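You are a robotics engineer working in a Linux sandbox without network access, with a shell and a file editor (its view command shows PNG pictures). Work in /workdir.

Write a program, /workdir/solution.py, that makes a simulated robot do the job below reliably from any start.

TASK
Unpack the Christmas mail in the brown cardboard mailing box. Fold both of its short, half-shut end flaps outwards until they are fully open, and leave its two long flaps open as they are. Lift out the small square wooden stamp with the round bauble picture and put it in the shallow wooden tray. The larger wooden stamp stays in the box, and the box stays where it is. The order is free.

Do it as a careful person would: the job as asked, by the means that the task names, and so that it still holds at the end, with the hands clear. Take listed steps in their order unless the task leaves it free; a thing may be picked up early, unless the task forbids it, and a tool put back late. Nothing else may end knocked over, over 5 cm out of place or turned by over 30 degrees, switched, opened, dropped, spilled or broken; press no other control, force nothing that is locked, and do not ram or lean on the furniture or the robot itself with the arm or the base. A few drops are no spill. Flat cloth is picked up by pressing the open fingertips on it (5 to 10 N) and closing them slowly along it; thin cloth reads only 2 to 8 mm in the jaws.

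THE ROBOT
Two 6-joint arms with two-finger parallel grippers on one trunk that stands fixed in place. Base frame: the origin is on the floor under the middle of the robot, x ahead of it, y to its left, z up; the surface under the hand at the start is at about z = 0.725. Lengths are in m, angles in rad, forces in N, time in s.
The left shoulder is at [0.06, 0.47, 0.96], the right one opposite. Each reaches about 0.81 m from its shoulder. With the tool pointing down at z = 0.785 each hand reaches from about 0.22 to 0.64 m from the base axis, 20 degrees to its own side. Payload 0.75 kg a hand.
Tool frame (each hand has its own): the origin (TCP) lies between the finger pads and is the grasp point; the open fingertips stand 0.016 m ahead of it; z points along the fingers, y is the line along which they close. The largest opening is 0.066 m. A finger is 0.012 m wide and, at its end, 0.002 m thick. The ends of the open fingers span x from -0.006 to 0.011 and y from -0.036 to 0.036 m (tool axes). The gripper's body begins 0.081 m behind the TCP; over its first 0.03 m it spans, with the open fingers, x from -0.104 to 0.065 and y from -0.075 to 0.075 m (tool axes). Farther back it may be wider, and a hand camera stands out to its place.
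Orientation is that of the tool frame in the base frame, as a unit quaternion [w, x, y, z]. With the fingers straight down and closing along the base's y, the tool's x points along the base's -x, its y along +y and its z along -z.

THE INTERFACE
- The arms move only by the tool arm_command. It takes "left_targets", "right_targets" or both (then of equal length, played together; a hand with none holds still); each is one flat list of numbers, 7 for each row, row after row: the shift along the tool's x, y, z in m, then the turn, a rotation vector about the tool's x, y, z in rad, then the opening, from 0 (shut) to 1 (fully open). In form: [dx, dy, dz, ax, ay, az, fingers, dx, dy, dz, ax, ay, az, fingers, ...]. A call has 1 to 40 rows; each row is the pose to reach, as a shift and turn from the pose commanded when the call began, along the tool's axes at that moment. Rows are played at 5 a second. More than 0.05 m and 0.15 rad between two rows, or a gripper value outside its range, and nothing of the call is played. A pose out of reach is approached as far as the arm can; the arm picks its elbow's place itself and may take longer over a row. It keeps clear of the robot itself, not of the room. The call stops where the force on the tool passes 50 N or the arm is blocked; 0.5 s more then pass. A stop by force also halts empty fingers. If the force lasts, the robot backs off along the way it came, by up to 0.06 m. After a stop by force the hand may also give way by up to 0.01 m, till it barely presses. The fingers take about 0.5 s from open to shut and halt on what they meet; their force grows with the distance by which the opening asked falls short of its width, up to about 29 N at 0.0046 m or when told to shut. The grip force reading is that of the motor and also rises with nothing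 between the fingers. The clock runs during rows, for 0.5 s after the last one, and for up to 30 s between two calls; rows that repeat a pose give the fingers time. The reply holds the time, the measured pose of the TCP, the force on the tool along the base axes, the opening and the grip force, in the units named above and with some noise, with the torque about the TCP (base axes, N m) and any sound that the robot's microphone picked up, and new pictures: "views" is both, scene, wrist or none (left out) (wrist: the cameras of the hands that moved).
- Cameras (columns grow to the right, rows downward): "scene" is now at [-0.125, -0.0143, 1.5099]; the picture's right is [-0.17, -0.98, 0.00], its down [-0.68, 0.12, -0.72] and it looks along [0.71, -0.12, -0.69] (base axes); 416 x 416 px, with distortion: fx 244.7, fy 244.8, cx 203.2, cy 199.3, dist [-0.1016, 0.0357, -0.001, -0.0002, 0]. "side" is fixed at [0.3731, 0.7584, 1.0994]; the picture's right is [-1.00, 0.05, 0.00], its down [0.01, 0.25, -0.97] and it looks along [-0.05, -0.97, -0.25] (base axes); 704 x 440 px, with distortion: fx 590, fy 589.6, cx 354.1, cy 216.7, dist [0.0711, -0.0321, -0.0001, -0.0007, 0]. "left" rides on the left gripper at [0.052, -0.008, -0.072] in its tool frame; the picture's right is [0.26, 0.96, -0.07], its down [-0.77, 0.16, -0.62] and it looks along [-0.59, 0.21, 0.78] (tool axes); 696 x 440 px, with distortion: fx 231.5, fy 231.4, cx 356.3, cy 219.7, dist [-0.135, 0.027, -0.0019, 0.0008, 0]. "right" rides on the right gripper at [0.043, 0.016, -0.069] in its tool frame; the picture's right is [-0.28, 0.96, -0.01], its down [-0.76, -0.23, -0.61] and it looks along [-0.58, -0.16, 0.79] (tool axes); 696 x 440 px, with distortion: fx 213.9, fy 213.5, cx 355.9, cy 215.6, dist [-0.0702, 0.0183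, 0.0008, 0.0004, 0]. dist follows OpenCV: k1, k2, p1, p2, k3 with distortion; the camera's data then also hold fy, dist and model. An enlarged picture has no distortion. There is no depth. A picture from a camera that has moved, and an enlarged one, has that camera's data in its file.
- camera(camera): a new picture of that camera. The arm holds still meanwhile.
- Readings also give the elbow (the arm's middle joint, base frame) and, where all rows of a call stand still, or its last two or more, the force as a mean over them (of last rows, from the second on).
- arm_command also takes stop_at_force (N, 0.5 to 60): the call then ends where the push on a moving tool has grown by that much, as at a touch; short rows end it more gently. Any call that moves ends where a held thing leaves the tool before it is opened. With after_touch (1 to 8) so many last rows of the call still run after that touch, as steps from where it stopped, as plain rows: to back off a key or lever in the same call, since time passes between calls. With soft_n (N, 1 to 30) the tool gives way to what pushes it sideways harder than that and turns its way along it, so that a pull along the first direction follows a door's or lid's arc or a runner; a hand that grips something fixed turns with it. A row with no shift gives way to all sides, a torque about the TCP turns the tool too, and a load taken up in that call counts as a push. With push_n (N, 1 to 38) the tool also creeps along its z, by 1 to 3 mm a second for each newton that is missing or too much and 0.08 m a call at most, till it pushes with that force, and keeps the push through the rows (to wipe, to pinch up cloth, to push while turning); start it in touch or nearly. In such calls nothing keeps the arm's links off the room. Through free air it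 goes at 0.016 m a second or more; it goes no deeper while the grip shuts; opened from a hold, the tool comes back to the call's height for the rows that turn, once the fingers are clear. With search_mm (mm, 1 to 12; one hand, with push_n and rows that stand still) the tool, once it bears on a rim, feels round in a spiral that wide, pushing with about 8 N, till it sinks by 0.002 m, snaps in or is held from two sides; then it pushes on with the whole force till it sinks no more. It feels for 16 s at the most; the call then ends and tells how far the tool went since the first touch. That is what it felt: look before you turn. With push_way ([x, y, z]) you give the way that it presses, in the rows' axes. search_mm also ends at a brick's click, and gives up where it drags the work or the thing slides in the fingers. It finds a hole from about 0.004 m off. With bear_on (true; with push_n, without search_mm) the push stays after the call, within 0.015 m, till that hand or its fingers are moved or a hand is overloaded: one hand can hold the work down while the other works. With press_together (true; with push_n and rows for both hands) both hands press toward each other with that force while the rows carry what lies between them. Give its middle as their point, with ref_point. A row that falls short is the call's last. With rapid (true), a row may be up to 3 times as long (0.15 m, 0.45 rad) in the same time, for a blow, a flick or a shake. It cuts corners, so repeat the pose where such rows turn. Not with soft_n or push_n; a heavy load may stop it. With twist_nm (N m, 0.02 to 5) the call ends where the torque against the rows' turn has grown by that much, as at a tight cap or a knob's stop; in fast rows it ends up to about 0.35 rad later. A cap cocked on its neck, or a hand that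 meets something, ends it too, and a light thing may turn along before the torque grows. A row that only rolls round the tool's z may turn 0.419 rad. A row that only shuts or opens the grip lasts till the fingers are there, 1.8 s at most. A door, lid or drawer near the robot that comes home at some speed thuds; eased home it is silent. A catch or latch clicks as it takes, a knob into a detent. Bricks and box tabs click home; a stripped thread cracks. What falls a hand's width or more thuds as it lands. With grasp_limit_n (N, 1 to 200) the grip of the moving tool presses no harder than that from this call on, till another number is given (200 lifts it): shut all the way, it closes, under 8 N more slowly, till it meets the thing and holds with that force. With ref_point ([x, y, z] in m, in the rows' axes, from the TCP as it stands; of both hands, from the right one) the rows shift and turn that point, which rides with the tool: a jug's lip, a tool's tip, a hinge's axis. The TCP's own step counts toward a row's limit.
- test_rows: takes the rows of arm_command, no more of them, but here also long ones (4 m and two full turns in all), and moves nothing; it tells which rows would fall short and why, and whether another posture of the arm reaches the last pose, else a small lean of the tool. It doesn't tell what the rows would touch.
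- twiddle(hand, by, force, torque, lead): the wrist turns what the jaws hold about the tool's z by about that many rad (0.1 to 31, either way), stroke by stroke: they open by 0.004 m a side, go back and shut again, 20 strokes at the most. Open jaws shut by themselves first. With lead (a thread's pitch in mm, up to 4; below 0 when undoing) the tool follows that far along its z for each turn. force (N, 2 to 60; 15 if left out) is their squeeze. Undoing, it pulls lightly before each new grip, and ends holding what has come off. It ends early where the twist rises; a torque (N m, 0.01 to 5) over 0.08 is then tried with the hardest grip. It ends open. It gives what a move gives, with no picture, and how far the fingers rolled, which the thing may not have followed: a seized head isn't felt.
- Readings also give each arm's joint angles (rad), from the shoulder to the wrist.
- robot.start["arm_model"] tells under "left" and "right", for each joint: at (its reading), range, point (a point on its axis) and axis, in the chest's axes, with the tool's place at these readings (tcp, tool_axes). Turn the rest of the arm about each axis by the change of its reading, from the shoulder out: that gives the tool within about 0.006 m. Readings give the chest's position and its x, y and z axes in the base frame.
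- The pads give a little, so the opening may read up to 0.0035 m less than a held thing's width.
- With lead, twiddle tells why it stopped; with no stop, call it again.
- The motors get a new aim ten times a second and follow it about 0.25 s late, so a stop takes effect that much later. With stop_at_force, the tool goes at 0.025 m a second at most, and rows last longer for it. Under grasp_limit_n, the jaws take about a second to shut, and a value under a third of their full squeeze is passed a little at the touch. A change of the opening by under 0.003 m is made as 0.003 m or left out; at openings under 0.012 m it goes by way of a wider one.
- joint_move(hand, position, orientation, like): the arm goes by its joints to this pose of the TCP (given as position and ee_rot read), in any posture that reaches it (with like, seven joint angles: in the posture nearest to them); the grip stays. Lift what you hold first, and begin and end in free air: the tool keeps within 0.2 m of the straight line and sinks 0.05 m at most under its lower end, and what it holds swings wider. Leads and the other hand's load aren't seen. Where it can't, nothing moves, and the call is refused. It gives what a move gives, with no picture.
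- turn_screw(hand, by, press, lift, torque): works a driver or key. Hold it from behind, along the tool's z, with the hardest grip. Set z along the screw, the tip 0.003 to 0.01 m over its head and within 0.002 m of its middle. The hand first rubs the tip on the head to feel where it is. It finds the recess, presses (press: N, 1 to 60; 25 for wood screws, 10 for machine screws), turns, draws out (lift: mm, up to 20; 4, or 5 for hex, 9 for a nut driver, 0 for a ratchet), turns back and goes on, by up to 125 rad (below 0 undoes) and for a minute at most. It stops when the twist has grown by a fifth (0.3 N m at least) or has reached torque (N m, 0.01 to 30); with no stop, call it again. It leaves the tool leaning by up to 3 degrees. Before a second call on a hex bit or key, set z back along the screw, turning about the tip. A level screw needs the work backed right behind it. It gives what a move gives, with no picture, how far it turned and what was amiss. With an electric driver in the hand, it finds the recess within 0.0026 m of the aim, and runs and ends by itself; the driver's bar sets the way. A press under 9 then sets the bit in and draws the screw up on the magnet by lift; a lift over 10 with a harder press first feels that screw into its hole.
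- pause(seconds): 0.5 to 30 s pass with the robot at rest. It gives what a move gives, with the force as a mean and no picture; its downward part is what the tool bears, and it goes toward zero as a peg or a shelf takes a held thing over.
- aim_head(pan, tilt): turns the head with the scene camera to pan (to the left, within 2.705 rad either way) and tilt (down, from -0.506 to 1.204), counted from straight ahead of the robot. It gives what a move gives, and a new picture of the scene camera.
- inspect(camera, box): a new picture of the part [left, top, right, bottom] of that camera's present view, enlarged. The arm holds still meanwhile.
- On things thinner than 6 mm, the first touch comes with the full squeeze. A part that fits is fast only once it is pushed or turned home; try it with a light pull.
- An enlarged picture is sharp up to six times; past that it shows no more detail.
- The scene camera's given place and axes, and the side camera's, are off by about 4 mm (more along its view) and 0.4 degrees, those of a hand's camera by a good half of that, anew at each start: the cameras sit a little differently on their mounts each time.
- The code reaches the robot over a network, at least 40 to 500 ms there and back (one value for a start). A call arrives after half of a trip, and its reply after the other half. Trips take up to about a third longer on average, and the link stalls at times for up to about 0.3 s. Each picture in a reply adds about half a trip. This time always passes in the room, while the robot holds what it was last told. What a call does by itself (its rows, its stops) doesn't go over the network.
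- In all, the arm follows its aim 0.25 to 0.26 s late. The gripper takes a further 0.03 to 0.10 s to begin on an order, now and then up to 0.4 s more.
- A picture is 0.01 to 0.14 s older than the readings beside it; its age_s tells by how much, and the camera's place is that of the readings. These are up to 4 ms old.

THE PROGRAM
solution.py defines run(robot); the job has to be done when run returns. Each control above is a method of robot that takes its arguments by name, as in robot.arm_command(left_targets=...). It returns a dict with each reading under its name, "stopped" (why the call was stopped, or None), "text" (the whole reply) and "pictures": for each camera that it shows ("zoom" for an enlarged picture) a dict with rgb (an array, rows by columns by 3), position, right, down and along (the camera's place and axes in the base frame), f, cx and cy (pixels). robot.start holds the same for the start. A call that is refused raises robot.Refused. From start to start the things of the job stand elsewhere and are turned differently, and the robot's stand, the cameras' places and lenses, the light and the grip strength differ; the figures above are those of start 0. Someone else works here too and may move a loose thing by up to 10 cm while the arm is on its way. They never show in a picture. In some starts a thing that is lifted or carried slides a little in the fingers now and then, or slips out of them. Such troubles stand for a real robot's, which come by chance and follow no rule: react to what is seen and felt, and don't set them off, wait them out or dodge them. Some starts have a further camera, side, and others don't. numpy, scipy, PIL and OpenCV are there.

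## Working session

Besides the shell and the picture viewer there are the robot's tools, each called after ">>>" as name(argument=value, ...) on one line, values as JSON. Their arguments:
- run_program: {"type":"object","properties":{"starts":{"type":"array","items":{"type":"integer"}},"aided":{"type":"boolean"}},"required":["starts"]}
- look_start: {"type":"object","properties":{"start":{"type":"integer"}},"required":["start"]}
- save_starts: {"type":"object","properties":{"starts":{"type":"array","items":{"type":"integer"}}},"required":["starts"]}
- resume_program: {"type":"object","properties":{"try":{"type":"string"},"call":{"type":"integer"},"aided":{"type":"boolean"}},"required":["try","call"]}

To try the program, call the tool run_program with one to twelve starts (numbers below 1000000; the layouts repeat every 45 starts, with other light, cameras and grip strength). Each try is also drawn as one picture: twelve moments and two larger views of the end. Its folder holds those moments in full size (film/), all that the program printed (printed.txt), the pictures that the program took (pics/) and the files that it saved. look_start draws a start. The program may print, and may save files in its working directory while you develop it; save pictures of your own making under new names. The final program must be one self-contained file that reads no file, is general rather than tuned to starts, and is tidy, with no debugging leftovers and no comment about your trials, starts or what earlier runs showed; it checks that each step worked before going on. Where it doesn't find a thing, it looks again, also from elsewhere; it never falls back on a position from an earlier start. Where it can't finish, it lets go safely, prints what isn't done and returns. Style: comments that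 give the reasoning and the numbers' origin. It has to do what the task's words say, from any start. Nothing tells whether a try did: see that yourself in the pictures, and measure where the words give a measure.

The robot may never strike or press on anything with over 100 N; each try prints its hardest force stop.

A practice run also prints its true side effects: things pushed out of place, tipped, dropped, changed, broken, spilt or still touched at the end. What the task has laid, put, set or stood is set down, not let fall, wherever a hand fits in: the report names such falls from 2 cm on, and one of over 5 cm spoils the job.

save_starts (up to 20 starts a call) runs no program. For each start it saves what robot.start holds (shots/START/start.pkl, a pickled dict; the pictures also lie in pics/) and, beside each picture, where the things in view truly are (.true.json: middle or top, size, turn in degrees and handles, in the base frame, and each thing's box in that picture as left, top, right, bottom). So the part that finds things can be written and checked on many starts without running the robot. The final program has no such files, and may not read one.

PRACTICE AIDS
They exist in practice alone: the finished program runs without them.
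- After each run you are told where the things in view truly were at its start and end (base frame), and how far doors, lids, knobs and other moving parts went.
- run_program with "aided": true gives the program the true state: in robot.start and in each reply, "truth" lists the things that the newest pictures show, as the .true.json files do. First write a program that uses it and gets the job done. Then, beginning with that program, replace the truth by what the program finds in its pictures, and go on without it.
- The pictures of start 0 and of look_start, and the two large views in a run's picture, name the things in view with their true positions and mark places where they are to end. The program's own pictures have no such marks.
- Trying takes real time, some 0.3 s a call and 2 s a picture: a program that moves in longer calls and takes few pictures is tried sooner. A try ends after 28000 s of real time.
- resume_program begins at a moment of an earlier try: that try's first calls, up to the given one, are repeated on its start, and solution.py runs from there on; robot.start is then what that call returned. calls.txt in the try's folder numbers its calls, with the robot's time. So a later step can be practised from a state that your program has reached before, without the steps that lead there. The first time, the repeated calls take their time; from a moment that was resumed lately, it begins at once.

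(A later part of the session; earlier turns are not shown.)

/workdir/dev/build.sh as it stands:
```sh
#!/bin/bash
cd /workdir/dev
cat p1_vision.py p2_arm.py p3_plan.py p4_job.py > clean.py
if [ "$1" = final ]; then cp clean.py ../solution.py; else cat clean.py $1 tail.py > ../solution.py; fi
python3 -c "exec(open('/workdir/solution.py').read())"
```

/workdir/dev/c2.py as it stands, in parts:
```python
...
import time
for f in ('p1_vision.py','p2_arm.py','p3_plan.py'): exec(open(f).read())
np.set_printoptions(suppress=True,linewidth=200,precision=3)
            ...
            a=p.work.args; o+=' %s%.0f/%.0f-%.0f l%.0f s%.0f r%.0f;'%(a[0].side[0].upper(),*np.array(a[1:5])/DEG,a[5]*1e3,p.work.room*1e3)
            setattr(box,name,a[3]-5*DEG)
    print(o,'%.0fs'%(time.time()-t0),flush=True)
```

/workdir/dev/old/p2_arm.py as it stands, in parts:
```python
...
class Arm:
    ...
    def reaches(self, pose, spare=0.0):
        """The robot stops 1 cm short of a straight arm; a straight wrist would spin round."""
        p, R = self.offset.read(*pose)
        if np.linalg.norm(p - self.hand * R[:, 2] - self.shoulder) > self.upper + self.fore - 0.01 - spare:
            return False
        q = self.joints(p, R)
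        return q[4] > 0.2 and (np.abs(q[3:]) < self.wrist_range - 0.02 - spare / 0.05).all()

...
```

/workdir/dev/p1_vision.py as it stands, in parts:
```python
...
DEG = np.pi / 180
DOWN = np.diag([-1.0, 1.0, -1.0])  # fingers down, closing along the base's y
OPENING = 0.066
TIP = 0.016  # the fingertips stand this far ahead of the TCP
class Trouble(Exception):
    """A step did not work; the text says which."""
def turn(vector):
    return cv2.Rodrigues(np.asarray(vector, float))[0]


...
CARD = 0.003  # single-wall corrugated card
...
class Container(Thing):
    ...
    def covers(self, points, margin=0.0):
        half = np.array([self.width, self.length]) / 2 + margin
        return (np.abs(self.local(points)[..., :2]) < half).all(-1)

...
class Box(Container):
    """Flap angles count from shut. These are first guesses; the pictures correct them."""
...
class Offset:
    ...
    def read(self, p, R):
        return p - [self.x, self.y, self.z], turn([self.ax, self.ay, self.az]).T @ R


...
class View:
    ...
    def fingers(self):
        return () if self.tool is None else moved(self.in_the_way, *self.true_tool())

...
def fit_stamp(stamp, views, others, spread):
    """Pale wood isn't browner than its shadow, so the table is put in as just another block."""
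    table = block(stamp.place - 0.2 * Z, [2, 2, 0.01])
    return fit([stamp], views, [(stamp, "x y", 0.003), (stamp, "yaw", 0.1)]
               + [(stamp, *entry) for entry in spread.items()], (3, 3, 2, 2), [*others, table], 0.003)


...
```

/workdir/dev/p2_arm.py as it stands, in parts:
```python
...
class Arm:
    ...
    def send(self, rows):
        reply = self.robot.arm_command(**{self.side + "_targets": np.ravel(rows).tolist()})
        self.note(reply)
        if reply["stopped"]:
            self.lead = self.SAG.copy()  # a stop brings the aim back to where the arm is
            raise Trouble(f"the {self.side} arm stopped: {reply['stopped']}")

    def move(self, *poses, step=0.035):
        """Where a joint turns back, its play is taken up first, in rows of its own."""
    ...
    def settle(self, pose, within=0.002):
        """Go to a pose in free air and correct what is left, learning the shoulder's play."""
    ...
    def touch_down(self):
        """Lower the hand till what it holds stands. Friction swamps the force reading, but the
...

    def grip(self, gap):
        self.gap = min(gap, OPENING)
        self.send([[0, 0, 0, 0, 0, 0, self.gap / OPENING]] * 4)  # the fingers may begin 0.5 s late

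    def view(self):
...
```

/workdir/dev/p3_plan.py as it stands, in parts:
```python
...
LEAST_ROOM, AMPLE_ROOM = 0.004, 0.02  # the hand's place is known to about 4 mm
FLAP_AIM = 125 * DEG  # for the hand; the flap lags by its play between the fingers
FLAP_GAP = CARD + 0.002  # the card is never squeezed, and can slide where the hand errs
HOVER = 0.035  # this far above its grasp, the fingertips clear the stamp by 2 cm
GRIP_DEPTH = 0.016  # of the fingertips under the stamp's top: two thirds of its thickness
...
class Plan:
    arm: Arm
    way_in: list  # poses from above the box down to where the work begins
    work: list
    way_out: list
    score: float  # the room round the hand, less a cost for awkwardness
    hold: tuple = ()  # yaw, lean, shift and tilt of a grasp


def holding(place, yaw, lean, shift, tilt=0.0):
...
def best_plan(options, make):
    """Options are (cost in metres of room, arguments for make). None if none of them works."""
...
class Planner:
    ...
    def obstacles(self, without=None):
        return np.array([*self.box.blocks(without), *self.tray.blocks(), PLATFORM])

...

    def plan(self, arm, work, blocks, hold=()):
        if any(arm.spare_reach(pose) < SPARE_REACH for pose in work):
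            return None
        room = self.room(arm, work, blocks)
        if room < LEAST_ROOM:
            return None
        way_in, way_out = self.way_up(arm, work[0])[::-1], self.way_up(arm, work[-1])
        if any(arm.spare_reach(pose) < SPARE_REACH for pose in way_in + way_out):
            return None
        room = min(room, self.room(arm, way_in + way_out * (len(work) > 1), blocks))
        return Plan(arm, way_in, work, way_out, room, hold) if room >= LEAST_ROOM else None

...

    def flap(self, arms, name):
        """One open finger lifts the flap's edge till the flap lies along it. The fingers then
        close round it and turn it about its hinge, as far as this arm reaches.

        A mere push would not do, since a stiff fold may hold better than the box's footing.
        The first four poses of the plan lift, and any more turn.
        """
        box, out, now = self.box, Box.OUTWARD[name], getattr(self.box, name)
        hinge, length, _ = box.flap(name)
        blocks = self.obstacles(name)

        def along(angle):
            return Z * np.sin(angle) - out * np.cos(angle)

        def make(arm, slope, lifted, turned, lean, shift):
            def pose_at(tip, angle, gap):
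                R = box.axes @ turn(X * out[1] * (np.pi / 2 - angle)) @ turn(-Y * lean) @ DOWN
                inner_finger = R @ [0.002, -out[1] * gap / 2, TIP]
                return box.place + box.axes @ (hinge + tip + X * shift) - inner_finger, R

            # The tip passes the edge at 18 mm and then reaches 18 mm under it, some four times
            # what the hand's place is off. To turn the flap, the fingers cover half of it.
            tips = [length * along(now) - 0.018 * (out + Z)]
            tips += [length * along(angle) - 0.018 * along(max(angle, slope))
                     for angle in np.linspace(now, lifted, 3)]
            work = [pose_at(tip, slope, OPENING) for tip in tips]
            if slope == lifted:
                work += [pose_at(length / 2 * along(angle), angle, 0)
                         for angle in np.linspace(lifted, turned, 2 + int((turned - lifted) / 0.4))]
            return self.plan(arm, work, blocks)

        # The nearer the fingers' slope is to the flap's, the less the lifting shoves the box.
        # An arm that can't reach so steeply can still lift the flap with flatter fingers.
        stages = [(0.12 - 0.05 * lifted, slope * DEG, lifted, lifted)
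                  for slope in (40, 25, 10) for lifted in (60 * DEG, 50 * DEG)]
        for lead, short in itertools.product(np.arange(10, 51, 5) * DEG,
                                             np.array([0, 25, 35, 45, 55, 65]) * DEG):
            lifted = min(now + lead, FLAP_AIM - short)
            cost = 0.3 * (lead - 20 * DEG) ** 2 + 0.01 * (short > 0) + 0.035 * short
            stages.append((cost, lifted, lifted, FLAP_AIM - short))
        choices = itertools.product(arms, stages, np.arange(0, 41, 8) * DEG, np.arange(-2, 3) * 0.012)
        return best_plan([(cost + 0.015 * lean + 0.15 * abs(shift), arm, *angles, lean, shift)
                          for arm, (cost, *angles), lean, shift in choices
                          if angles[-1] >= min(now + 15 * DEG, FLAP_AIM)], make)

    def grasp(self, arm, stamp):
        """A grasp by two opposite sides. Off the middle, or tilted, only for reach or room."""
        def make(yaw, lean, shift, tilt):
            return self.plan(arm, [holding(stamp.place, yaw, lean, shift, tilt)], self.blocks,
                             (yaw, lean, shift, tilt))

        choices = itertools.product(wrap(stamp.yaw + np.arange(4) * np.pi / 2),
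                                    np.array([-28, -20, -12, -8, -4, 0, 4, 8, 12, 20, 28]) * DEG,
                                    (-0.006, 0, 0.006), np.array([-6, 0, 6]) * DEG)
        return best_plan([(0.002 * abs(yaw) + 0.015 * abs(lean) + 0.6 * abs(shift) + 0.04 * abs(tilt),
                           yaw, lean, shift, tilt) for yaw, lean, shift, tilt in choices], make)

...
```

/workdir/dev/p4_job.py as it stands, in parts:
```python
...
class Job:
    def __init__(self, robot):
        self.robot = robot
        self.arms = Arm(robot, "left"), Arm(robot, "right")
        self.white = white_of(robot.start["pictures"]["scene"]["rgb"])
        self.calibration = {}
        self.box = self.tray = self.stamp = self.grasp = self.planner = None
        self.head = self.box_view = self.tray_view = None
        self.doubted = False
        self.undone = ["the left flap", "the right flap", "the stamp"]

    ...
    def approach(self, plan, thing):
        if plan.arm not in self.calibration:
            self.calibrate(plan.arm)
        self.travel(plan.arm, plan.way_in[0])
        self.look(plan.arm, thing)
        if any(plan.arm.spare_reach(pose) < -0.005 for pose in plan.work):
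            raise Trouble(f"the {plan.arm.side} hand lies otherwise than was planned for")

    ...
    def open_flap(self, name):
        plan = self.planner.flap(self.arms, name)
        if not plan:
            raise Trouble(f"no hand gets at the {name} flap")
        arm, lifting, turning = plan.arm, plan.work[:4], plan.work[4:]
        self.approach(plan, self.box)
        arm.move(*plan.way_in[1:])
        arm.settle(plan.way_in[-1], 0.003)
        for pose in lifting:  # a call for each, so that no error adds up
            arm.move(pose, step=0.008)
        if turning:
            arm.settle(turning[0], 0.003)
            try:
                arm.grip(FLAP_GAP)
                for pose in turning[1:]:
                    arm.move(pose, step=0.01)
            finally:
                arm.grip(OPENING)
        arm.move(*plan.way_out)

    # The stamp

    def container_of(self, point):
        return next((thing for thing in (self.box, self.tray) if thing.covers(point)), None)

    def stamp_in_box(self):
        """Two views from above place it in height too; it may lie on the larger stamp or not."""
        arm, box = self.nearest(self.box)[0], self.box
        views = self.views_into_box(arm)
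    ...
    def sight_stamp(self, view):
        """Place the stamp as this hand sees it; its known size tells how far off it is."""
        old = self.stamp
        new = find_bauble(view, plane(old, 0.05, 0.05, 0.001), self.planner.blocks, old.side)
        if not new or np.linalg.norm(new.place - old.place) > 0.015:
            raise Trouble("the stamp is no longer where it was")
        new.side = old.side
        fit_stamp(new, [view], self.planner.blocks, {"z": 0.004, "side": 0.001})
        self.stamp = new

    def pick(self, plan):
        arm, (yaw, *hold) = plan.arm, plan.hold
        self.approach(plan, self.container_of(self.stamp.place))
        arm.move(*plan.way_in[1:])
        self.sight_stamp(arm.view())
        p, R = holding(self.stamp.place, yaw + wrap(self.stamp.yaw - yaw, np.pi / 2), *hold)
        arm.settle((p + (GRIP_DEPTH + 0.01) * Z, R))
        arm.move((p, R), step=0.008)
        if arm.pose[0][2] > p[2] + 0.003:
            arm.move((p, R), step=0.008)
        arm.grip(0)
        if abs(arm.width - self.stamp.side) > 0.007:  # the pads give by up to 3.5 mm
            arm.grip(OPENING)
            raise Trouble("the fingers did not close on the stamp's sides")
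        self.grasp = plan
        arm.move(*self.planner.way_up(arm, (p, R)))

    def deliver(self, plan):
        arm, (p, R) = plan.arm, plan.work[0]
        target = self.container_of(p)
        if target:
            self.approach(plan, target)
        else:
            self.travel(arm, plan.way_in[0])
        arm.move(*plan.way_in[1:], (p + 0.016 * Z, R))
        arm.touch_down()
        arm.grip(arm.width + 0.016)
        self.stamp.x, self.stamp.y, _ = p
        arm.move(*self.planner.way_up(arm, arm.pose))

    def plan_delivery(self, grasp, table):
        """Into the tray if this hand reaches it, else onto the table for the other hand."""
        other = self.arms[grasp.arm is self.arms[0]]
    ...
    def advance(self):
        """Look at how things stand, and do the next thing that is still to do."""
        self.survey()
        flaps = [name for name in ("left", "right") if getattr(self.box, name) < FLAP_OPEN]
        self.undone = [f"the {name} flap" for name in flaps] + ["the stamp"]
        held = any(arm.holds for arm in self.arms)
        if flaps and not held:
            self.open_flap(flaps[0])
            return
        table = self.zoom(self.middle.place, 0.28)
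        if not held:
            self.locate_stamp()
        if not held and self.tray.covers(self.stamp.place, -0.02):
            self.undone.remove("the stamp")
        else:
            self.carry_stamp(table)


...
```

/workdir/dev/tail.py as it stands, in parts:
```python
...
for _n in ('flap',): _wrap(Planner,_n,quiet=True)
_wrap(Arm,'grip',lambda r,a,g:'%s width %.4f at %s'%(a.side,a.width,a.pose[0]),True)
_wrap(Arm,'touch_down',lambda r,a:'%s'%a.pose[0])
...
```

```bash
cd /workdir/dev && python3 - <<'E'
s=open('p3_plan.py').read()
s=s.replace("FLAP_AIM = 125 * DEG  # for the hand; the flap lags by its play between the fingers\nFLAP_GAP = CARD + 0.002  # the card is never squeezed, and can slide where the hand errs\n",
"""FLAP_AIM = 121 * DEG  # a little farther out than the open long flaps
FLAP_GAP = CARD + 0.002  # the card is never squeezed, and can slide where the hand errs
FLAP_LAG = 7 * DEG  # behind the fingers: that play and the pads' give, over the 25 mm they cover
""")
s=s.replace("""    hold: tuple = ()  # yaw, lean, shift and tilt of a grasp
""","""    hold: tuple = ()  # yaw, lean, shift and tilt of a grasp
    close_at: int = None  # the pose of work at which the fingers close round a flap
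""")
s=s.replace("def plan(self, arm, work, blocks, hold=()):","def plan(self, arm, work, blocks, **details):").replace("way_out, room, hold) if","way_out, room, **details) if")
s=s.replace("""                             (yaw, lean, shift, tilt))""","""                             hold=(yaw, lean, shift, tilt))""")
a=s.index('    def flap(self'); b=s.index('    def grasp(self')
s=s[:a]+'''    def flap(self, arms, name):
        """One open finger lifts a low flap's edge till the hand has room to lie along the flap.
        The fingers then close round it and turn it about its hinge, as far as this arm reaches.

        A mere push would not do, since a stiff fold may hold better than the box's footing.
        """
        box, out, now = self.box, Box.OUTWARD[name], getattr(self.box, name)
        hinge, length, _ = box.flap(name)
        blocks = self.obstacles(name)

        def along(angle):
            return Z * np.sin(angle) - out * np.cos(angle)

        def make(arm, slope, lifted, turned, lean, shift):
            def pose_at(tip, angle, gap):
                R = box.axes @ turn(X * out[1] * (np.pi / 2 - angle)) @ turn(-Y * lean) @ DOWN
                inner_finger = R @ [0.002, -out[1] * gap / 2, TIP]
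                return box.place + box.axes @ (hinge + tip + X * shift) - inner_finger, R

            # The tip passes the edge at 18 mm and then reaches 18 mm under it, some four times
            # what the hand's place is off. To turn the flap, the fingers cover half of it.
            tips = [length * along(now) - 0.018 * (out + Z)]
            if lifted > now + 5 * DEG:
                tips += [length * along(angle) - 0.018 * along(max(angle, slope))
                         for angle in np.linspace(now, lifted, 3)]
            work = [pose_at(tip, slope, OPENING) for tip in tips]
            if slope >= lifted:
                for angle in np.linspace(slope, turned + FLAP_LAG, 2 + int((turned - slope) / 0.35)):
                    tip = length * (0.75 * along(angle - FLAP_LAG) - 0.25 * along(angle))
                    work.append(pose_at(tip, angle, 0))
            return self.plan(arm, work, blocks, close_at=len(tips))

        # An arm that can't reach steeply enough to close can still lift, with flatter fingers.
        stages = [(0.12 - 0.05 * lifted, slope * DEG, lifted, lifted)
                  for slope in (40, 25, 10) for lifted in (60 * DEG, 50 * DEG)]
        # Fingers that are steeper than the flap raise it as they close; past 20 degrees they
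        # begin to shove the box. What one arm leaves short, the other takes over.
        for lead, short in itertools.product(np.arange(10, 51, 5) * DEG,
                                             np.array([0, 25, 35, 45, 55, 65]) * DEG):
            slope = np.clip(now + lead, 50 * DEG, FLAP_AIM + FLAP_LAG - short)
            cost = 0.01 * (slope - now) + 0.3 * max(slope - now - 20 * DEG, 0) ** 2
            stages.append((cost + 0.01 * (short > 0) + 0.035 * short, slope, 50 * DEG, FLAP_AIM - short))
        choices = itertools.product(arms, set(stages), np.arange(0, 41, 8) * DEG, np.arange(-2, 3) * 0.012)
        return best_plan([(cost + 0.015 * lean + 0.15 * abs(shift), arm, *angles, lean, shift)
                          for arm, (cost, *angles), lean, shift in choices
                          if angles[-1] >= min(now + 15 * DEG, FLAP_AIM)], make)

'''+s[b:]
open('p3_plan.py','w').write(s)

s=open('p2_arm.py').read()
s=s.replace('''    def grip(self, gap):
        self.gap = min(gap, OPENING)
        self.send([[0, 0, 0, 0, 0, 0, self.gap / OPENING]] * 4)  # the fingers may begin 0.5 s late
''','''    def grip(self, *gaps):
        """Go through these openings, and wait at the last: the fingers may begin 0.5 s late."""
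        gaps = np.minimum(gaps + 3 * gaps[-1:], OPENING)
        self.gap = gaps[-1]
        self.send([[0, 0, 0, 0, 0, 0, gap / OPENING] for gap in gaps])
''')
open('p2_arm.py','w').write(s)

s=open('p4_job.py').read()
a=s.index('        arm, lifting, turning ='); b=s.index('    # The stamp')
s=s[:a]+'''        arm = plan.arm
        self.approach(plan, self.box)
        arm.move(*plan.way_in[1:])
        arm.settle(plan.way_in[-1], 0.003)
        try:
            for number, pose in enumerate(plan.work):  # a call for each, so that no error adds up
                if number == plan.close_at:
                    arm.settle(pose, 0.003)
                    # The last steps are the least that the gripper makes, so the box isn't jerked.
                    arm.grip(*FLAP_GAP + 0.0032 * np.array([14, 10, 7, 5, 4, 3, 2, 1, 0]))
                else:
                    arm.move(pose, step=0.01)
        finally:
            arm.grip(OPENING)
        arm.move(*plan.way_out)

'''+s[b:]
s=s.replace("""        if abs(arm.width - self.stamp.side) > 0.007:  # the pads give by up to 3.5 mm
            arm.grip(OPENING)
            raise Trouble("the fingers did not close on the stamp's sides")
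        self.grasp = plan
""","""        if not 0.8 < arm.width / self.stamp.side < 1.15:
            arm.grip(OPENING)
            raise Trouble("the fingers did not close on the stamp's sides")
        self.side = self.side or arm.width + 0.001  # the pads give by about that much
        self.grasp = plan
""")
s=s.replace("""        new.side = old.side
        fit_stamp(new, [view], self.planner.blocks, {"z": 0.004, "side": 0.001})
""","""        new.side = self.side or old.side
        fit_stamp(new, [view], self.planner.blocks, {"z": 0.005, "side": 0.0005 if self.side else 0.001})
""")
s=s.replace("np.linalg.norm(new.place - old.place) > 0.015","np.linalg.norm(new.place - old.place) > 0.02")
s=s.replace("self.box = self.tray = self.stamp = self.grasp = self.planner = None","self.box = self.tray = self.stamp = self.side = self.grasp = self.planner = None")
s=s.replace("""        self.doubted = False
""","""        self.doubted = self.set_down = False
""",1)
s=s.replace("""        arm.touch_down()
        arm.grip(arm.width + 0.016)
        self.stamp.x, self.stamp.y, _ = p
""","""        arm.touch_down()
        if arm.pose[0][2] > p[2] + 0.018:  # a stamp's thickness too high
            raise Trouble("something lies where the stamp was to go")
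        arm.grip(arm.width + 0.016)
        self.stamp.x, self.stamp.y, _ = p
        self.set_down = True
""")
s=s.replace("""        arm.grip(0)
""","""        self.set_down = False
        arm.grip(0)
""")
s=s.replace("if not held and self.tray.covers(self.stamp.place, -0.02):","if self.set_down and self.tray.covers(self.stamp.place, -0.02):")
open('p4_job.py','w').write(s)
s=open('tail.py').read()
s=s.replace("lambda r,a,g:'%s width","lambda r,a,*g:'%s width")
open('tail.py','w').write(s)
s=open('c2.py').read()
s=s.replace("a[3]-5*DEG","a[3]-2*DEG")
open('c2.py','w').write(s)
E
(python3 c2.py $(seq 0 44) $(seq 45 100) > o1.txt & python3 c2.py $(seq 101 200) > o2.txt; wait); head -45 o1.txt | awk 'NR%4==0'; echo; cat o1.txt o2.txt | grep NONE; cat o1.txt o2.txt | awk -F';' '{print NF-1}' | sort | uniq -c; ./build.sh
cat > res.py <<'E'
"""Summary of aided tries from their records."""
import sys,glob,pickle,numpy as np
for d in sorted(sum((glob.glob(f'/workdir/runs/{a}*') for a in sys.argv[1:]),[])):
    st,L=pickle.load(open(d+'/rec.pkl','rb')); A={};B={};mx=0
    for r in [st]+[r for _,_,r in L]:
        for t in r.get('truth') or []:
            if 'centre' in t:
                A.setdefault(t['name'],t); B[t['name']]=t
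                if t['name']=='mailing box': mx=max(mx,np.linalg.norm(np.subtract(t['centre'],A[t['name']]['centre'])))
    mv=lambda n:'%s%+.0f'%(np.round(1000*np.subtract(B[n]['centre'],A[n]['centre'])[:2]).astype(int).tolist(),B[n]['yaw']-A[n]['yaw'])
    print(d[14:],len(L),'box',mv('mailing box'),'max %.0f'%(mx*1e3),'ginger',mv('gingerbread stamp'),'tray',mv('wooden stamp tray'),[B['mailing box %s flap'%n]['now'] for n in ('left','right','front','back')],'tilt',B['bauble stamp']['tilt'])
E
```

```text
 3 | L50/50-121 l0 s0 r20; | L50/50-66 l0 s0 r20; R99/50-121 l24 s-12 r20; 0s
 7 | L50/50-121 l0 s0 r20; | L50/50-56 l16 s24 r16; R79/50-121 l24 s0 r20; 1s
11 | L50/50-121 l0 s0 r17; | L50/50-76 l0 s0 r17; L84/50-96 l24 s0 r20; R114/50-121 l24 s0 r20; 0s
15 | L50/50-121 l0 s0 r20; | L50/50-86 l8 s12 r20; R99/50-121 l16 s0 r20; 0s
19 | L50/50-121 l0 s0 r20; | L50/50-56 l0 s0 r20; L79/50-76 l24 s-12 r20; R99/50-121 l24 s-12 r20; 1s
23 | L55/50-121 l0 s-12 r20; | L40/60-60 l0 s0 r20; R83/50-121 l24 s-12 r17; 1s
27 | L50/50-121 l0 s0 r20; | L50/50-76 l8 s12 r20; R99/50-121 l16 s0 r20; 0s
31 | L55/50-121 l0 s0 r20; | L55/50-56 l8 s0 r13; R74/50-121 l16 s0 r20; 1s
35 | L50/50-121 l0 s0 r17; | L50/50-56 l0 s0 r17; R89/50-121 l40 s0 r10; 1s
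39 | L55/50-121 l0 s0 r20; | L55/50-56 l8 s0 r13; L79/50-76 l32 s0 r16; R104/50-121 l16 s-12 r20; 1s
43 | L50/50-121 l0 s0 r17; | L50/50-66 l0 s0 r17; R99/50-121 l8 s-12 r20; 0s

176 | L65/50-121 l16 s-12 r16; | NONE [0.551 0.069 0.82 ] 1s
      1 1
     20 2
    126 3
     53 4
      1 5
```

>>> run_program(starts=[11,104,93,96,97,98,106,108,116,120], aided=true)

```text
start 11: the program ran to its end; ended at 407 s after 168 calls; force stops 0; side effects: none; picture: runs/014_start11/film.png
truly, at the start (base frame, m): mailing box left flap middle [0.497, 0.342, 0.773], turned to 30.0 degrees (shut 0.0, open 112.0); mailing box right flap middle [0.51, 0.093, 0.773], turned to 30.0 degrees (shut 0.0, open 106.0); bauble stamp middle [0.504, 0.217, 0.733], turned -87.0 degrees; wooden stamp tray top [0.469, -0.083, 0.705], turned 16.0 degrees; mailing box front flap middle [0.438, 0.214, 0.788], turned to 116.0 degrees (shut 0.0, open 116.0); mailing box back flap middle [0.562, 0.221, 0.79], turned to 99.0 degrees (shut 0.0, open 99.0); mailing box middle [0.504, 0.217, 0.731], turned -87.0 degrees; snowflake stamp middle [0.367, -0.066, 0.715], turned 10.0 degrees; gingerbread stamp middle [0.504, 0.217, 0.713], turned -87.0 degrees; tree stamp middle [0.448, -0.042, 0.715], turned 12.0 degrees; wooden stamp tray middle [0.469, -0.083, 0.712], turned 16.0 degrees; star stamp middle [0.527, -0.015, 0.715], turned 21.0 degrees; white wrapping paper middle [0.726, 0.26, 0.718]; large cellophane bag middle [0.742, 0.238, 0.716]; paper gift bag middle [0.738, 0.258, 0.711]
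truly, at the end (base frame, m): mailing box left flap middle [0.503, 0.359, 0.783], turned to 117.2 degrees (shut 0.0, open 112.0); mailing box right flap middle [0.516, 0.044, 0.782], turned to 120.2 degrees (shut 0.0, open 106.0); bauble stamp middle [0.478, -0.113, 0.715], turned 90.0 degrees; wooden stamp tray top [0.47, -0.082, 0.705], turned 16.0 degrees
truly, parts that move: mailing box left flap turns from 0 (shut) to 112 (open) degrees: 30 at the start, 30 to 117.2 on the way, 117.2 at the end; mailing box right flap turns from 0 (shut) to 106 (open) degrees: 30 at the start, 30 to 120.2 on the way, 120.2 at the end; mailing box front flap turns from 0 (shut) to 116 (open) degrees: 116 at the start, 116 to 116 on the way, 116 at the end; mailing box back flap turns from 0 (shut) to 99 (open) degrees: 99 at the start, 99 to 99 on the way, 99 at the end
Trying again: the left arm stopped: stopped in row 13 (left hand): the held thing left the tool; the commanded pose is now the measured one
Trying again: the box may no longer be where it was
Done: both end flaps are open and the bauble stamp lies in the tray.

start 104: the program ran to its end; ended at 384 s after 141 calls; force stops 0; side effects: none; picture: runs/014_start104/film.png
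truly, at the start (base frame, m): mailing box left flap middle [0.504, 0.254, 0.891], turned to 30.0 degrees (shut 0.0, open 112.0); mailing box right flap middle [0.551, -0.031, 0.891], turned to 30.0 degrees (shut 0.0, open 106.0); bauble stamp middle [0.528, 0.112, 0.851], turned -81.0 degrees; wooden stamp tray top [0.485, -0.284, 0.813], turned 114.0 degrees; mailing box front flap middle [0.452, 0.099, 0.908], turned to 116.0 degrees (shut 0.0, open 116.0); star stamp middle [0.397, -0.225, 0.826], turned 119.0 degrees; postal scale tare button middle [0.563, 0.813, 0.827], slid to -0.0 (shut 0.0, open 0.002); mailing box middle [0.528, 0.112, 0.844], turned -81.0 degrees; gingerbread stamp middle [0.528, 0.112, 0.824], turned -81.0 degrees; mailing box back flap middle [0.595, 0.123, 0.911], turned to 99.0 degrees (shut 0.0, open 99.0); tree stamp middle [0.443, -0.315, 0.826], turned 110.0 degrees; wooden stamp tray middle [0.485, -0.284, 0.822], turned 114.0 degrees; postal scale middle [0.65, 0.878, 0.817], turned -86.0 degrees
truly, at the end (base frame, m): mailing box left flap middle [0.506, 0.298, 0.902], turned to 117.2 degrees (shut 0.0, open 112.0); mailing box right flap middle [0.56, -0.064, 0.901], turned to 121.3 degrees (shut 0.0, open 106.0); bauble stamp middle [0.516, -0.231, 0.826], turned -87.0 degrees; wooden stamp tray top [0.485, -0.284, 0.813], turned 114.0 degrees; snowflake stamp middle [0.485, -0.408, 0.826], turned 108.0 degrees; tree stamp middle [0.443, -0.315, 0.826], turned 110.0 degrees; wooden stamp tray middle [0.485, -0.284, 0.822], turned 114.0 degrees; star stamp middle [0.397, -0.225, 0.826], turned 119.0 degrees
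truly, parts that move: mailing box left flap turns from 0 (shut) to 112 (open) degrees: 30 at the start, 30 to 117.2 on the way, 117.2 at the end; mailing box right flap turns from 0 (shut) to 106 (open) degrees: 30 at the start, 29.9 to 121.3 on the way, 121.3 at the end; mailing box front flap turns from 0 (shut) to 116 (open) degrees: 116 at the start, 116 to 116 on the way, 116 at the end; postal scale tare button slides from 0 (shut) to 2 (open) mm: -0 at the start, -0 to -0 on the way, -0 at the end; mailing box back flap turns from 0 (shut) to 99 (open) degrees: 99 at the start, 99 to 99 on the way, 99 at the end
Trying again: the left arm stopped: stopped in row 10 (left hand): the held thing left the tool; the commanded pose is now the measured one
Done: both end flaps are open and the bauble stamp lies in the tray.

start 93: the program ran to its end; ended at 486 s after 212 calls; force stops 0; side effects: none; picture: runs/014_start93/film.png
truly, at the start (base frame, m): mailing box left flap middle [0.462, 0.324, 0.886], turned to 30.0 degrees (shut 0.0, open 112.0); mailing box right flap middle [0.479, 0.045, 0.886], turned to 30.0 degrees (shut 0.0, open 106.0); bauble stamp middle [0.47, 0.185, 0.841], turned -87.0 degrees; wooden stamp tray top [0.384, -0.185, 0.806], turned -137.0 degrees; mailing box front flap middle [0.397, 0.18, 0.902], turned to 116.0 degrees (shut 0.0, open 116.0); mailing box back flap middle [0.536, 0.188, 0.905], turned to 99.0 degrees (shut 0.0, open 99.0); mailing box middle [0.47, 0.185, 0.837], turned -87.0 degrees; gingerbread stamp middle [0.47, 0.185, 0.816], turned -87.0 degrees; wooden stamp tray middle [0.384, -0.185, 0.815], turned -137.0 degrees; tree stamp middle [0.43, -0.22, 0.819], turned -141.0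 degrees; snowflake stamp middle [0.494, -0.16, 0.819], turned -144.0 degrees; star stamp middle [0.37, -0.283, 0.819], turned -132.0 degrees
truly, at the end (base frame, m): mailing box left flap middle [0.464, 0.365, 0.896], turned to 119.9 degrees (shut 0.0, open 112.0); mailing box right flap middle [0.477, 0.008, 0.894], turned to 126.9 degrees (shut 0.0, open 106.0); bauble stamp middle [0.367, -0.163, 0.819], turned -88.0 degrees; wooden stamp tray top [0.384, -0.185, 0.806], turned -137.0 degrees; star stamp middle [0.37, -0.283, 0.819], turned -132.0 degrees; mailing box front flap middle [0.396, 0.185, 0.902], turned to 116.2 degrees (shut 0.0, open 116.0); ink mixing tile middle [0.613, -0.538, 0.803], turned -77.0 degrees; tree stamp middle [0.43, -0.22, 0.819], turned -141.0 degrees; mailing box back flap middle [0.536, 0.19, 0.905], turned to 99.1 degrees (shut 0.0, open 99.0)
truly, parts that move: mailing box left flap turns from 0 (shut) to 112 (open) degrees: 30 at the start, 30 to 119.9 on the way, 119.9 at the end; mailing box right flap turns from 0 (shut) to 106 (open) degrees: 30 at the start, 29.7 to 126.9 on the way, 126.9 at the end; mailing box front flap turns from 0 (shut) to 116 (open) degrees: 116 at the start, 116 to 116.2 on the way, 116.2 at the end; mailing box back flap turns from 0 (shut) to 99 (open) degrees: 99 at the start, 99 to 99.1 on the way, 99.1 at the end
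Trying again: the left arm stopped: stopped in row 12 (left hand): the held thing left the tool; the commanded pose is now the measured one
Trying again: the left arm stopped: stopped in row 12 (left hand): the held thing left the tool; the commanded pose is now the measured one
Trying again: the left arm stopped: stopped in row 12 (left hand): the held thing left the tool; the commanded pose is now the measured one
Trying again: the left arm stopped: stopped in row 12 (left hand): the held thing left the tool; the commanded pose is now the measured one
Trying again: the tray may no longer be where it was
Done: both end flaps are open and the bauble stamp lies in the tray.

start 96: the program ran to its end; ended at 399 s after 160 calls; force stops 1, the hardest at 50 N; side effects: none; picture: runs/014_start96/film.png
truly, at the start (base frame, m): mailing box left flap middle [0.496, 0.223, 0.776], turned to 30.0 degrees (shut 0.0, open 112.0); mailing box right flap middle [0.464, -0.027, 0.776], turned to 30.0 degrees (shut 0.0, open 106.0); bauble stamp middle [0.48, 0.098, 0.735], turned -97.0 degrees; wooden stamp tray top [0.38, -0.282, 0.706], turned -104.0 degrees; mailing box front flap middle [0.414, 0.106, 0.791], turned to 116.0 degrees (shut 0.0, open 116.0); mailing box back flap middle [0.539, 0.091, 0.793], turned to 99.0 degrees (shut 0.0, open 99.0); mailing box middle [0.48, 0.098, 0.733], turned -97.0 degrees; gingerbread stamp middle [0.48, 0.098, 0.715], turned -97.0 degrees; snowflake stamp middle [0.447, -0.198, 0.717], turned -111.0 degrees; wooden stamp tray middle [0.38, -0.282, 0.713], turned -104.0 degrees; tree stamp middle [0.425, -0.284, 0.717], turned -108.0 degrees; star stamp middle [0.408, -0.371, 0.717], turned -99.0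 degrees; white wrapping paper middle [0.713, 0.133, 0.72]; paper gift bag middle [0.725, 0.13, 0.713]; large cellophane bag middle [0.726, 0.109, 0.719]
truly, at the end (base frame, m): mailing box left flap middle [0.505, 0.249, 0.784], turned to 123.4 degrees (shut 0.0, open 112.0); mailing box right flap middle [0.473, -0.07, 0.785], turned to 120.7 degrees (shut 0.0, open 106.0); bauble stamp middle [0.354, -0.33, 0.717], turned -90.0 degrees; wooden stamp tray top [0.381, -0.282, 0.706], turned -104.0 degrees; star stamp middle [0.409, -0.37, 0.717], turned -99.0 degrees; ink mixing tile middle [0.512, -0.537, 0.704], turned -72.0 degrees
truly, parts that move: mailing box left flap turns from 0 (shut) to 112 (open) degrees: 30 at the start, 30 to 123.4 on the way, 123.4 at the end; mailing box right flap turns from 0 (shut) to 106 (open) degrees: 30 at the start, 29.8 to 123.5 on the way, 120.7 at the end; mailing box front flap turns from 0 (shut) to 116 (open) degrees: 116 at the start, 116 to 116.5 on the way, 116.5 at the end; mailing box back flap turns from 0 (shut) to 99 (open) degrees: 99 at the start, 99 to 99.2 on the way, 99.2 at the end
Trying again: the right arm stopped: stopped in row 8 (right hand): the force on the tool passed its limit at 50 N (the readings are from after the stop); the commanded pose is now the measured one
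Trying again: the tray may no longer be where it was
Done: both end flaps are open and the bauble stamp lies in the tray.

start 97: the program ran to its end; ended at 304 s after 131 calls; force stops 0; side effects: none; picture: runs/014_start97/film.png
truly, at the start (base frame, m): mailing box left flap middle [0.464, 0.231, 0.879], turned to 30.0 degrees (shut 0.0, open 112.0); mailing box right flap middle [0.482, -0.035, 0.879], turned to 30.0 degrees (shut 0.0, open 106.0); bauble stamp middle [0.473, 0.098, 0.832], turned -86.0 degrees; wooden stamp tray top [0.463, -0.359, 0.794], turned -2.0 degrees; mailing box front flap middle [0.402, 0.094, 0.895], turned to 116.0 degrees (shut 0.0, open 116.0); mailing box back flap middle [0.535, 0.102, 0.898], turned to 99.0 degrees (shut 0.0, open 99.0); mailing box middle [0.473, 0.098, 0.829], turned -86.0 degrees; gingerbread stamp middle [0.473, 0.098, 0.806], turned -86.0 degrees; snowflake stamp middle [0.364, -0.305, 0.807], turned -8.0 degrees; tree stamp middle [0.454, -0.308, 0.807], turned -6.0 degrees; star stamp middle [0.545, -0.305, 0.807], turned 3.0 degrees; wooden stamp tray middle [0.463, -0.359, 0.802], turned -2.0 degrees
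truly, at the end (base frame, m): mailing box left flap middle [0.474, 0.265, 0.889], turned to 119.8 degrees (shut 0.0, open 112.0); mailing box right flap middle [0.486, -0.078, 0.886], turned to 130.1 degrees (shut 0.0, open 106.0); bauble stamp middle [0.47, -0.405, 0.807], turned 151.0 degrees; wooden stamp tray top [0.467, -0.359, 0.794], turned -2.0 degrees; snowflake stamp middle [0.368, -0.305, 0.807], turned -8.0 degrees; wooden stamp tray middle [0.467, -0.359, 0.802], turned -2.0 degrees; tree stamp middle [0.458, -0.307, 0.807], turned -6.0 degrees; ink mixing tile middle [0.574, -0.654, 0.792], turned -102.0 degrees; star stamp middle [0.548, -0.304, 0.807], turned 3.0 degrees
truly, parts that move: mailing box left flap turns from 0 (shut) to 112 (open) degrees: 30 at the start, 30 to 125.4 on the way, 119.8 at the end; mailing box right flap turns from 0 (shut) to 106 (open) degrees: 30 at the start, 29.8 to 130.1 on the way, 130.1 at the end; mailing box front flap turns from 0 (shut) to 116 (open) degrees: 116 at the start, 116 to 116.4 on the way, 116.4 at the end; mailing box back flap turns from 0 (shut) to 99 (open) degrees: 99 at the start, 99 to 99.1 on the way, 99.1 at the end
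Done: both end flaps are open and the bauble stamp lies in the tray.

start 98: the program ran to its end; ended at 261 s after 109 calls; force stops 0; side effects: none; picture: runs/014_start98/film.png
truly, at the start (base frame, m): mailing box left flap middle [0.485, 0.265, 0.802], turned to 30.0 degrees (shut 0.0, open 112.0); mailing box right flap middle [0.484, 0.013, 0.802], turned to 30.0 degrees (shut 0.0, open 106.0); bauble stamp middle [0.484, 0.139, 0.762], turned -90.0 degrees; wooden stamp tray top [0.371, -0.215, 0.731], turned -80.0 degrees; mailing box front flap middle [0.417, 0.139, 0.817], turned to 116.0 degrees (shut 0.0, open 116.0); snowflake stamp middle [0.398, -0.119, 0.742], turned -86.0 degrees; mailing box back flap middle [0.544, 0.139, 0.82], turned to 99.0 degrees (shut 0.0, open 99.0); tree stamp middle [0.413, -0.198, 0.742], turned -84.0 degrees; wooden stamp tray middle [0.371, -0.215, 0.738], turned -80.0 degrees; mailing box middle [0.484, 0.139, 0.759], turned -90.0 degrees; gingerbread stamp middle [0.484, 0.139, 0.74], turned -90.0 degrees; star stamp middle [0.431, -0.276, 0.742], turned -75.0 degrees
truly, at the end (base frame, m): mailing box left flap middle [0.481, 0.298, 0.811], turned to 121.8 degrees (shut 0.0, open 112.0); mailing box right flap middle [0.487, -0.023, 0.812], turned to 117.9 degrees (shut 0.0, open 106.0); bauble stamp middle [0.329, -0.136, 0.742], turned -1.0 degrees; wooden stamp tray top [0.371, -0.215, 0.731], turned -80.0 degrees; ink mixing tile middle [0.558, -0.551, 0.729], turned -125.0 degrees; star stamp middle [0.431, -0.276, 0.742], turned -75.0 degrees
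truly, parts that move: mailing box left flap turns from 0 (shut) to 112 (open) degrees: 30 at the start, 30 to 121.8 on the way, 121.8 at the end; mailing box right flap turns from 0 (shut) to 106 (open) degrees: 30 at the start, 29.9 to 117.9 on the way, 117.9 at the end; mailing box front flap turns from 0 (shut) to 116 (open) degrees: 116 at the start, 116 to 116.1 on the way, 116.1 at the end; mailing box back flap turns from 0 (shut) to 99 (open) degrees: 99 at the start, 99 to 99 on the way, 99 at the end
Done: both end flaps are open and the bauble stamp lies in the tray.

start 106: the program ran to its end; ended at 347 s after 151 calls; force stops 0; side effects: none; picture: runs/014_start106/film.png
truly, at the start (base frame, m): mailing box left flap middle [0.544, 0.286, 0.778], turned to 30.0 degrees (shut 0.0, open 112.0); mailing box right flap middle [0.51, 0.04, 0.778], turned to 30.0 degrees (shut 0.0, open 106.0); bauble stamp middle [0.527, 0.163, 0.739], turned -98.0 degrees; wooden stamp tray top [0.498, -0.174, 0.706], turned -68.0 degrees; mailing box front flap middle [0.462, 0.172, 0.792], turned to 116.0 degrees (shut 0.0, open 116.0); mailing box back flap middle [0.585, 0.155, 0.795], turned to 99.0 degrees (shut 0.0, open 99.0); mailing box middle [0.527, 0.163, 0.734], turned -98.0 degrees; gingerbread stamp middle [0.527, 0.163, 0.716], turned -98.0 degrees; snowflake stamp middle [0.505, -0.07, 0.718], turned -75.0 degrees; wooden stamp tray middle [0.498, -0.174, 0.714], turned -68.0 degrees; tree stamp middle [0.537, -0.149, 0.718], turned -73.0 degrees; star stamp middle [0.572, -0.226, 0.718], turned -64.0 degrees
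truly, at the end (base frame, m): mailing box left flap middle [0.55, 0.326, 0.785], turned to 126.8 degrees (shut 0.0, open 112.0); mailing box right flap middle [0.501, 0.012, 0.786], turned to 121.2 degrees (shut 0.0, open 106.0); bauble stamp middle [0.494, -0.224, 0.718], turned -89.0 degrees; wooden stamp tray top [0.498, -0.174, 0.706], turned -68.0 degrees
truly, parts that move: mailing box left flap turns from 0 (shut) to 112 (open) degrees: 30 at the start, 30 to 126.8 on the way, 126.8 at the end; mailing box right flap turns from 0 (shut) to 106 (open) degrees: 30 at the start, 29.9 to 121.2 on the way, 121.2 at the end; mailing box front flap turns from 0 (shut) to 116 (open) degrees: 116 at the start, 116 to 116.2 on the way, 116.2 at the end; mailing box back flap turns from 0 (shut) to 99 (open) degrees: 99 at the start, 99 to 99.1 on the way, 99.1 at the end
Trying again: the left arm stopped: stopped in row 12 (left hand): the held thing left the tool; the commanded pose is now the measured one
Done: both end flaps are open and the bauble stamp lies in the tray.

start 108: the program ran to its end; ended at 411 s after 160 calls; force stops 0; side effects: none; picture: runs/014_start108/film.png
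truly, at the start (base frame, m): mailing box left flap middle [0.552, 0.287, 0.895], turned to 30.0 degrees (shut 0.0, open 112.0); mailing box right flap middle [0.541, 0.0, 0.895], turned to 30.0 degrees (shut 0.0, open 106.0); bauble stamp middle [0.547, 0.144, 0.848], turned -92.0 degrees; wooden stamp tray top [0.422, -0.214, 0.814], turned 96.0 degrees; star stamp middle [0.358, -0.135, 0.826], turned 101.0 degrees; tree stamp middle [0.373, -0.23, 0.826], turned 92.0 degrees; wooden stamp tray middle [0.422, -0.214, 0.822], turned 96.0 degrees; mailing box front flap middle [0.471, 0.147, 0.912], turned to 116.0 degrees (shut 0.0, open 116.0); snowflake stamp middle [0.384, -0.325, 0.826], turned 90.0 degrees; mailing box middle [0.547, 0.144, 0.846], turned -92.0 degrees; gingerbread stamp middle [0.547, 0.144, 0.824], turned -92.0 degrees; mailing box back flap middle [0.614, 0.141, 0.915], turned to 99.0 degrees (shut 0.0, open 99.0)
truly, at the end (base frame, m): mailing box left flap middle [0.554, 0.326, 0.903], turned to 129.4 degrees (shut 0.0, open 112.0); mailing box right flap middle [0.541, -0.044, 0.904], turned to 124.8 degrees (shut 0.0, open 106.0); bauble stamp middle [0.473, -0.235, 0.826], turned -89.0 degrees; wooden stamp tray top [0.422, -0.214, 0.814], turned 96.0 degrees; snowflake stamp middle [0.384, -0.325, 0.826], turned 90.0 degrees; ink mixing tile middle [0.55, -0.593, 0.812], turned -39.0 degrees; tree stamp middle [0.374, -0.23, 0.826], turned 92.0 degrees; wooden stamp tray middle [0.422, -0.214, 0.822], turned 96.0 degrees; mailing box front flap middle [0.471, 0.143, 0.912], turned to 116.1 degrees (shut 0.0, open 116.0)
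truly, parts that move: mailing box left flap turns from 0 (shut) to 112 (open) degrees: 30 at the start, 30 to 129.4 on the way, 129.4 at the end; mailing box right flap turns from 0 (shut) to 106 (open) degrees: 30 at the start, 29.9 to 124.8 on the way, 124.8 at the end; mailing box front flap turns from 0 (shut) to 116 (open) degrees: 116 at the start, 116 to 116.1 on the way, 116.1 at the end; mailing box back flap turns from 0 (shut) to 99 (open) degrees: 99 at the start, 99 to 99 on the way, 99 at the end
Trying again: the left arm stopped: stopped in row 5 (left hand): the held thing left the tool; the commanded pose is now the measured one
Done: both end flaps are open and the bauble stamp lies in the tray.

start 116: the program ran to its end; ended at 343 s after 147 calls; force stops 0; side effects: none; picture: runs/014_start116/film.png
truly, at the start (base frame, m): mailing box left flap middle [0.553, 0.315, 0.882], turned to 30.0 degrees (shut 0.0, open 112.0); mailing box right flap middle [0.544, 0.031, 0.882], turned to 30.0 degrees (shut 0.0, open 106.0); bauble stamp middle [0.548, 0.173, 0.84], turned -92.0 degrees; wooden stamp tray top [0.478, -0.277, 0.805], turned 4.0 degrees; snowflake stamp middle [0.364, -0.23, 0.817], turned -3.0 degrees; mailing box front flap middle [0.473, 0.175, 0.898], turned to 116.0 degrees (shut 0.0, open 116.0); tree stamp middle [0.463, -0.223, 0.817], turned 0.0 degrees; wooden stamp tray middle [0.478, -0.277, 0.812], turned 4.0 degrees; star stamp middle [0.562, -0.211, 0.817], turned 9.0 degrees; mailing box middle [0.548, 0.173, 0.835], turned -92.0 degrees; gingerbread stamp middle [0.548, 0.173, 0.815], turned -92.0 degrees; mailing box back flap middle [0.615, 0.171, 0.901], turned to 99.0 degrees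 (shut 0.0, open 99.0)
truly, at the end (base frame, m): mailing box left flap middle [0.554, 0.352, 0.892], turned to 120.3 degrees (shut 0.0, open 112.0); mailing box right flap middle [0.541, -0.008, 0.891], turned to 121.9 degrees (shut 0.0, open 106.0); bauble stamp middle [0.481, -0.329, 0.817], turned -90.0 degrees; wooden stamp tray top [0.478, -0.277, 0.805], turned 4.0 degrees; ink mixing tile middle [0.549, -0.548, 0.802], turned -113.0 degrees; snowflake stamp middle [0.364, -0.23, 0.817], turned -3.0 degrees; wooden stamp tray middle [0.478, -0.277, 0.812], turned 4.0 degrees; mailing box front flap middle [0.472, 0.175, 0.898], turned to 116.2 degrees (shut 0.0, open 116.0); tree stamp middle [0.463, -0.223, 0.817], turned 0.0 degrees
truly, parts that move: mailing box left flap turns from 0 (shut) to 112 (open) degrees: 30 at the start, 30 to 120.3 on the way, 120.3 at the end; mailing box right flap turns from 0 (shut) to 106 (open) degrees: 30 at the start, 29.9 to 121.9 on the way, 121.9 at the end; mailing box front flap turns from 0 (shut) to 116 (open) degrees: 116 at the start, 116 to 116.2 on the way, 116.2 at the end; mailing box back flap turns from 0 (shut) to 99 (open) degrees: 99 at the start, 99 to 99.1 on the way, 99.1 at the end
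Done: both end flaps are open and the bauble stamp lies in the tray.

start 120: the program ran to its end; ended at 375 s after 138 calls; force stops 0; side effects: none; picture: runs/014_start120/film.png
truly, at the start (base frame, m): mailing box left flap middle [0.544, 0.184, 0.786], turned to 30.0 degrees (shut 0.0, open 112.0); mailing box right flap middle [0.535, -0.059, 0.786], turned to 30.0 degrees (shut 0.0, open 106.0); bauble stamp middle [0.54, 0.062, 0.746], turned -92.0 degrees; wooden stamp tray top [0.437, -0.258, 0.718], turned -55.0 degrees; snowflake stamp middle [0.418, -0.151, 0.728], turned -62.0 degrees; mailing box front flap middle [0.475, 0.065, 0.8], turned to 116.0 degrees (shut 0.0, open 116.0); tree stamp middle [0.469, -0.224, 0.728], turned -60.0 degrees; wooden stamp tray middle [0.437, -0.258, 0.725], turned -55.0 degrees; star stamp middle [0.523, -0.296, 0.728], turned -51.0 degrees; mailing box back flap middle [0.597, 0.06, 0.802], turned to 99.0 degrees (shut 0.0, open 99.0); mailing box middle [0.54, 0.062, 0.744], turned -92.0 degrees; gingerbread stamp middle [0.54, 0.062, 0.726], turned -92.0 degrees; postal scale tare button middle [0.652, 0.705, 0.73], slid to -0.0 (shut 0.0, open 0.002)
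truly, at the end (base frame, m): mailing box left flap middle [0.545, 0.216, 0.795], turned to 119.2 degrees (shut 0.0, open 112.0); mailing box right flap middle [0.539, -0.092, 0.795], turned to 118.9 degrees (shut 0.0, open 106.0); bauble stamp middle [0.453, -0.322, 0.728], turned -1.0 degrees; wooden stamp tray top [0.441, -0.257, 0.718], turned -55.0 degrees; ink mixing tile middle [0.515, -0.592, 0.715], turned -87.0 degrees
truly, parts that move: mailing box left flap turns from 0 (shut) to 112 (open) degrees: 30 at the start, 30 to 119.2 on the way, 119.2 at the end; mailing box right flap turns from 0 (shut) to 106 (open) degrees: 30 at the start, 29.9 to 120.2 on the way, 118.9 at the end; mailing box front flap turns from 0 (shut) to 116 (open) degrees: 116 at the start, 116 to 116.2 on the way, 116.2 at the end; mailing box back flap turns from 0 (shut) to 99 (open) degrees: 99 at the start, 99 to 99.1 on the way, 99.1 at the end; postal scale tare button slides from 0 (shut) to 2 (open) mm: -0 at the start, -0 to -0 on the way, -0 at the end
Done: both end flaps are open and the bauble stamp lies in the tray.
```

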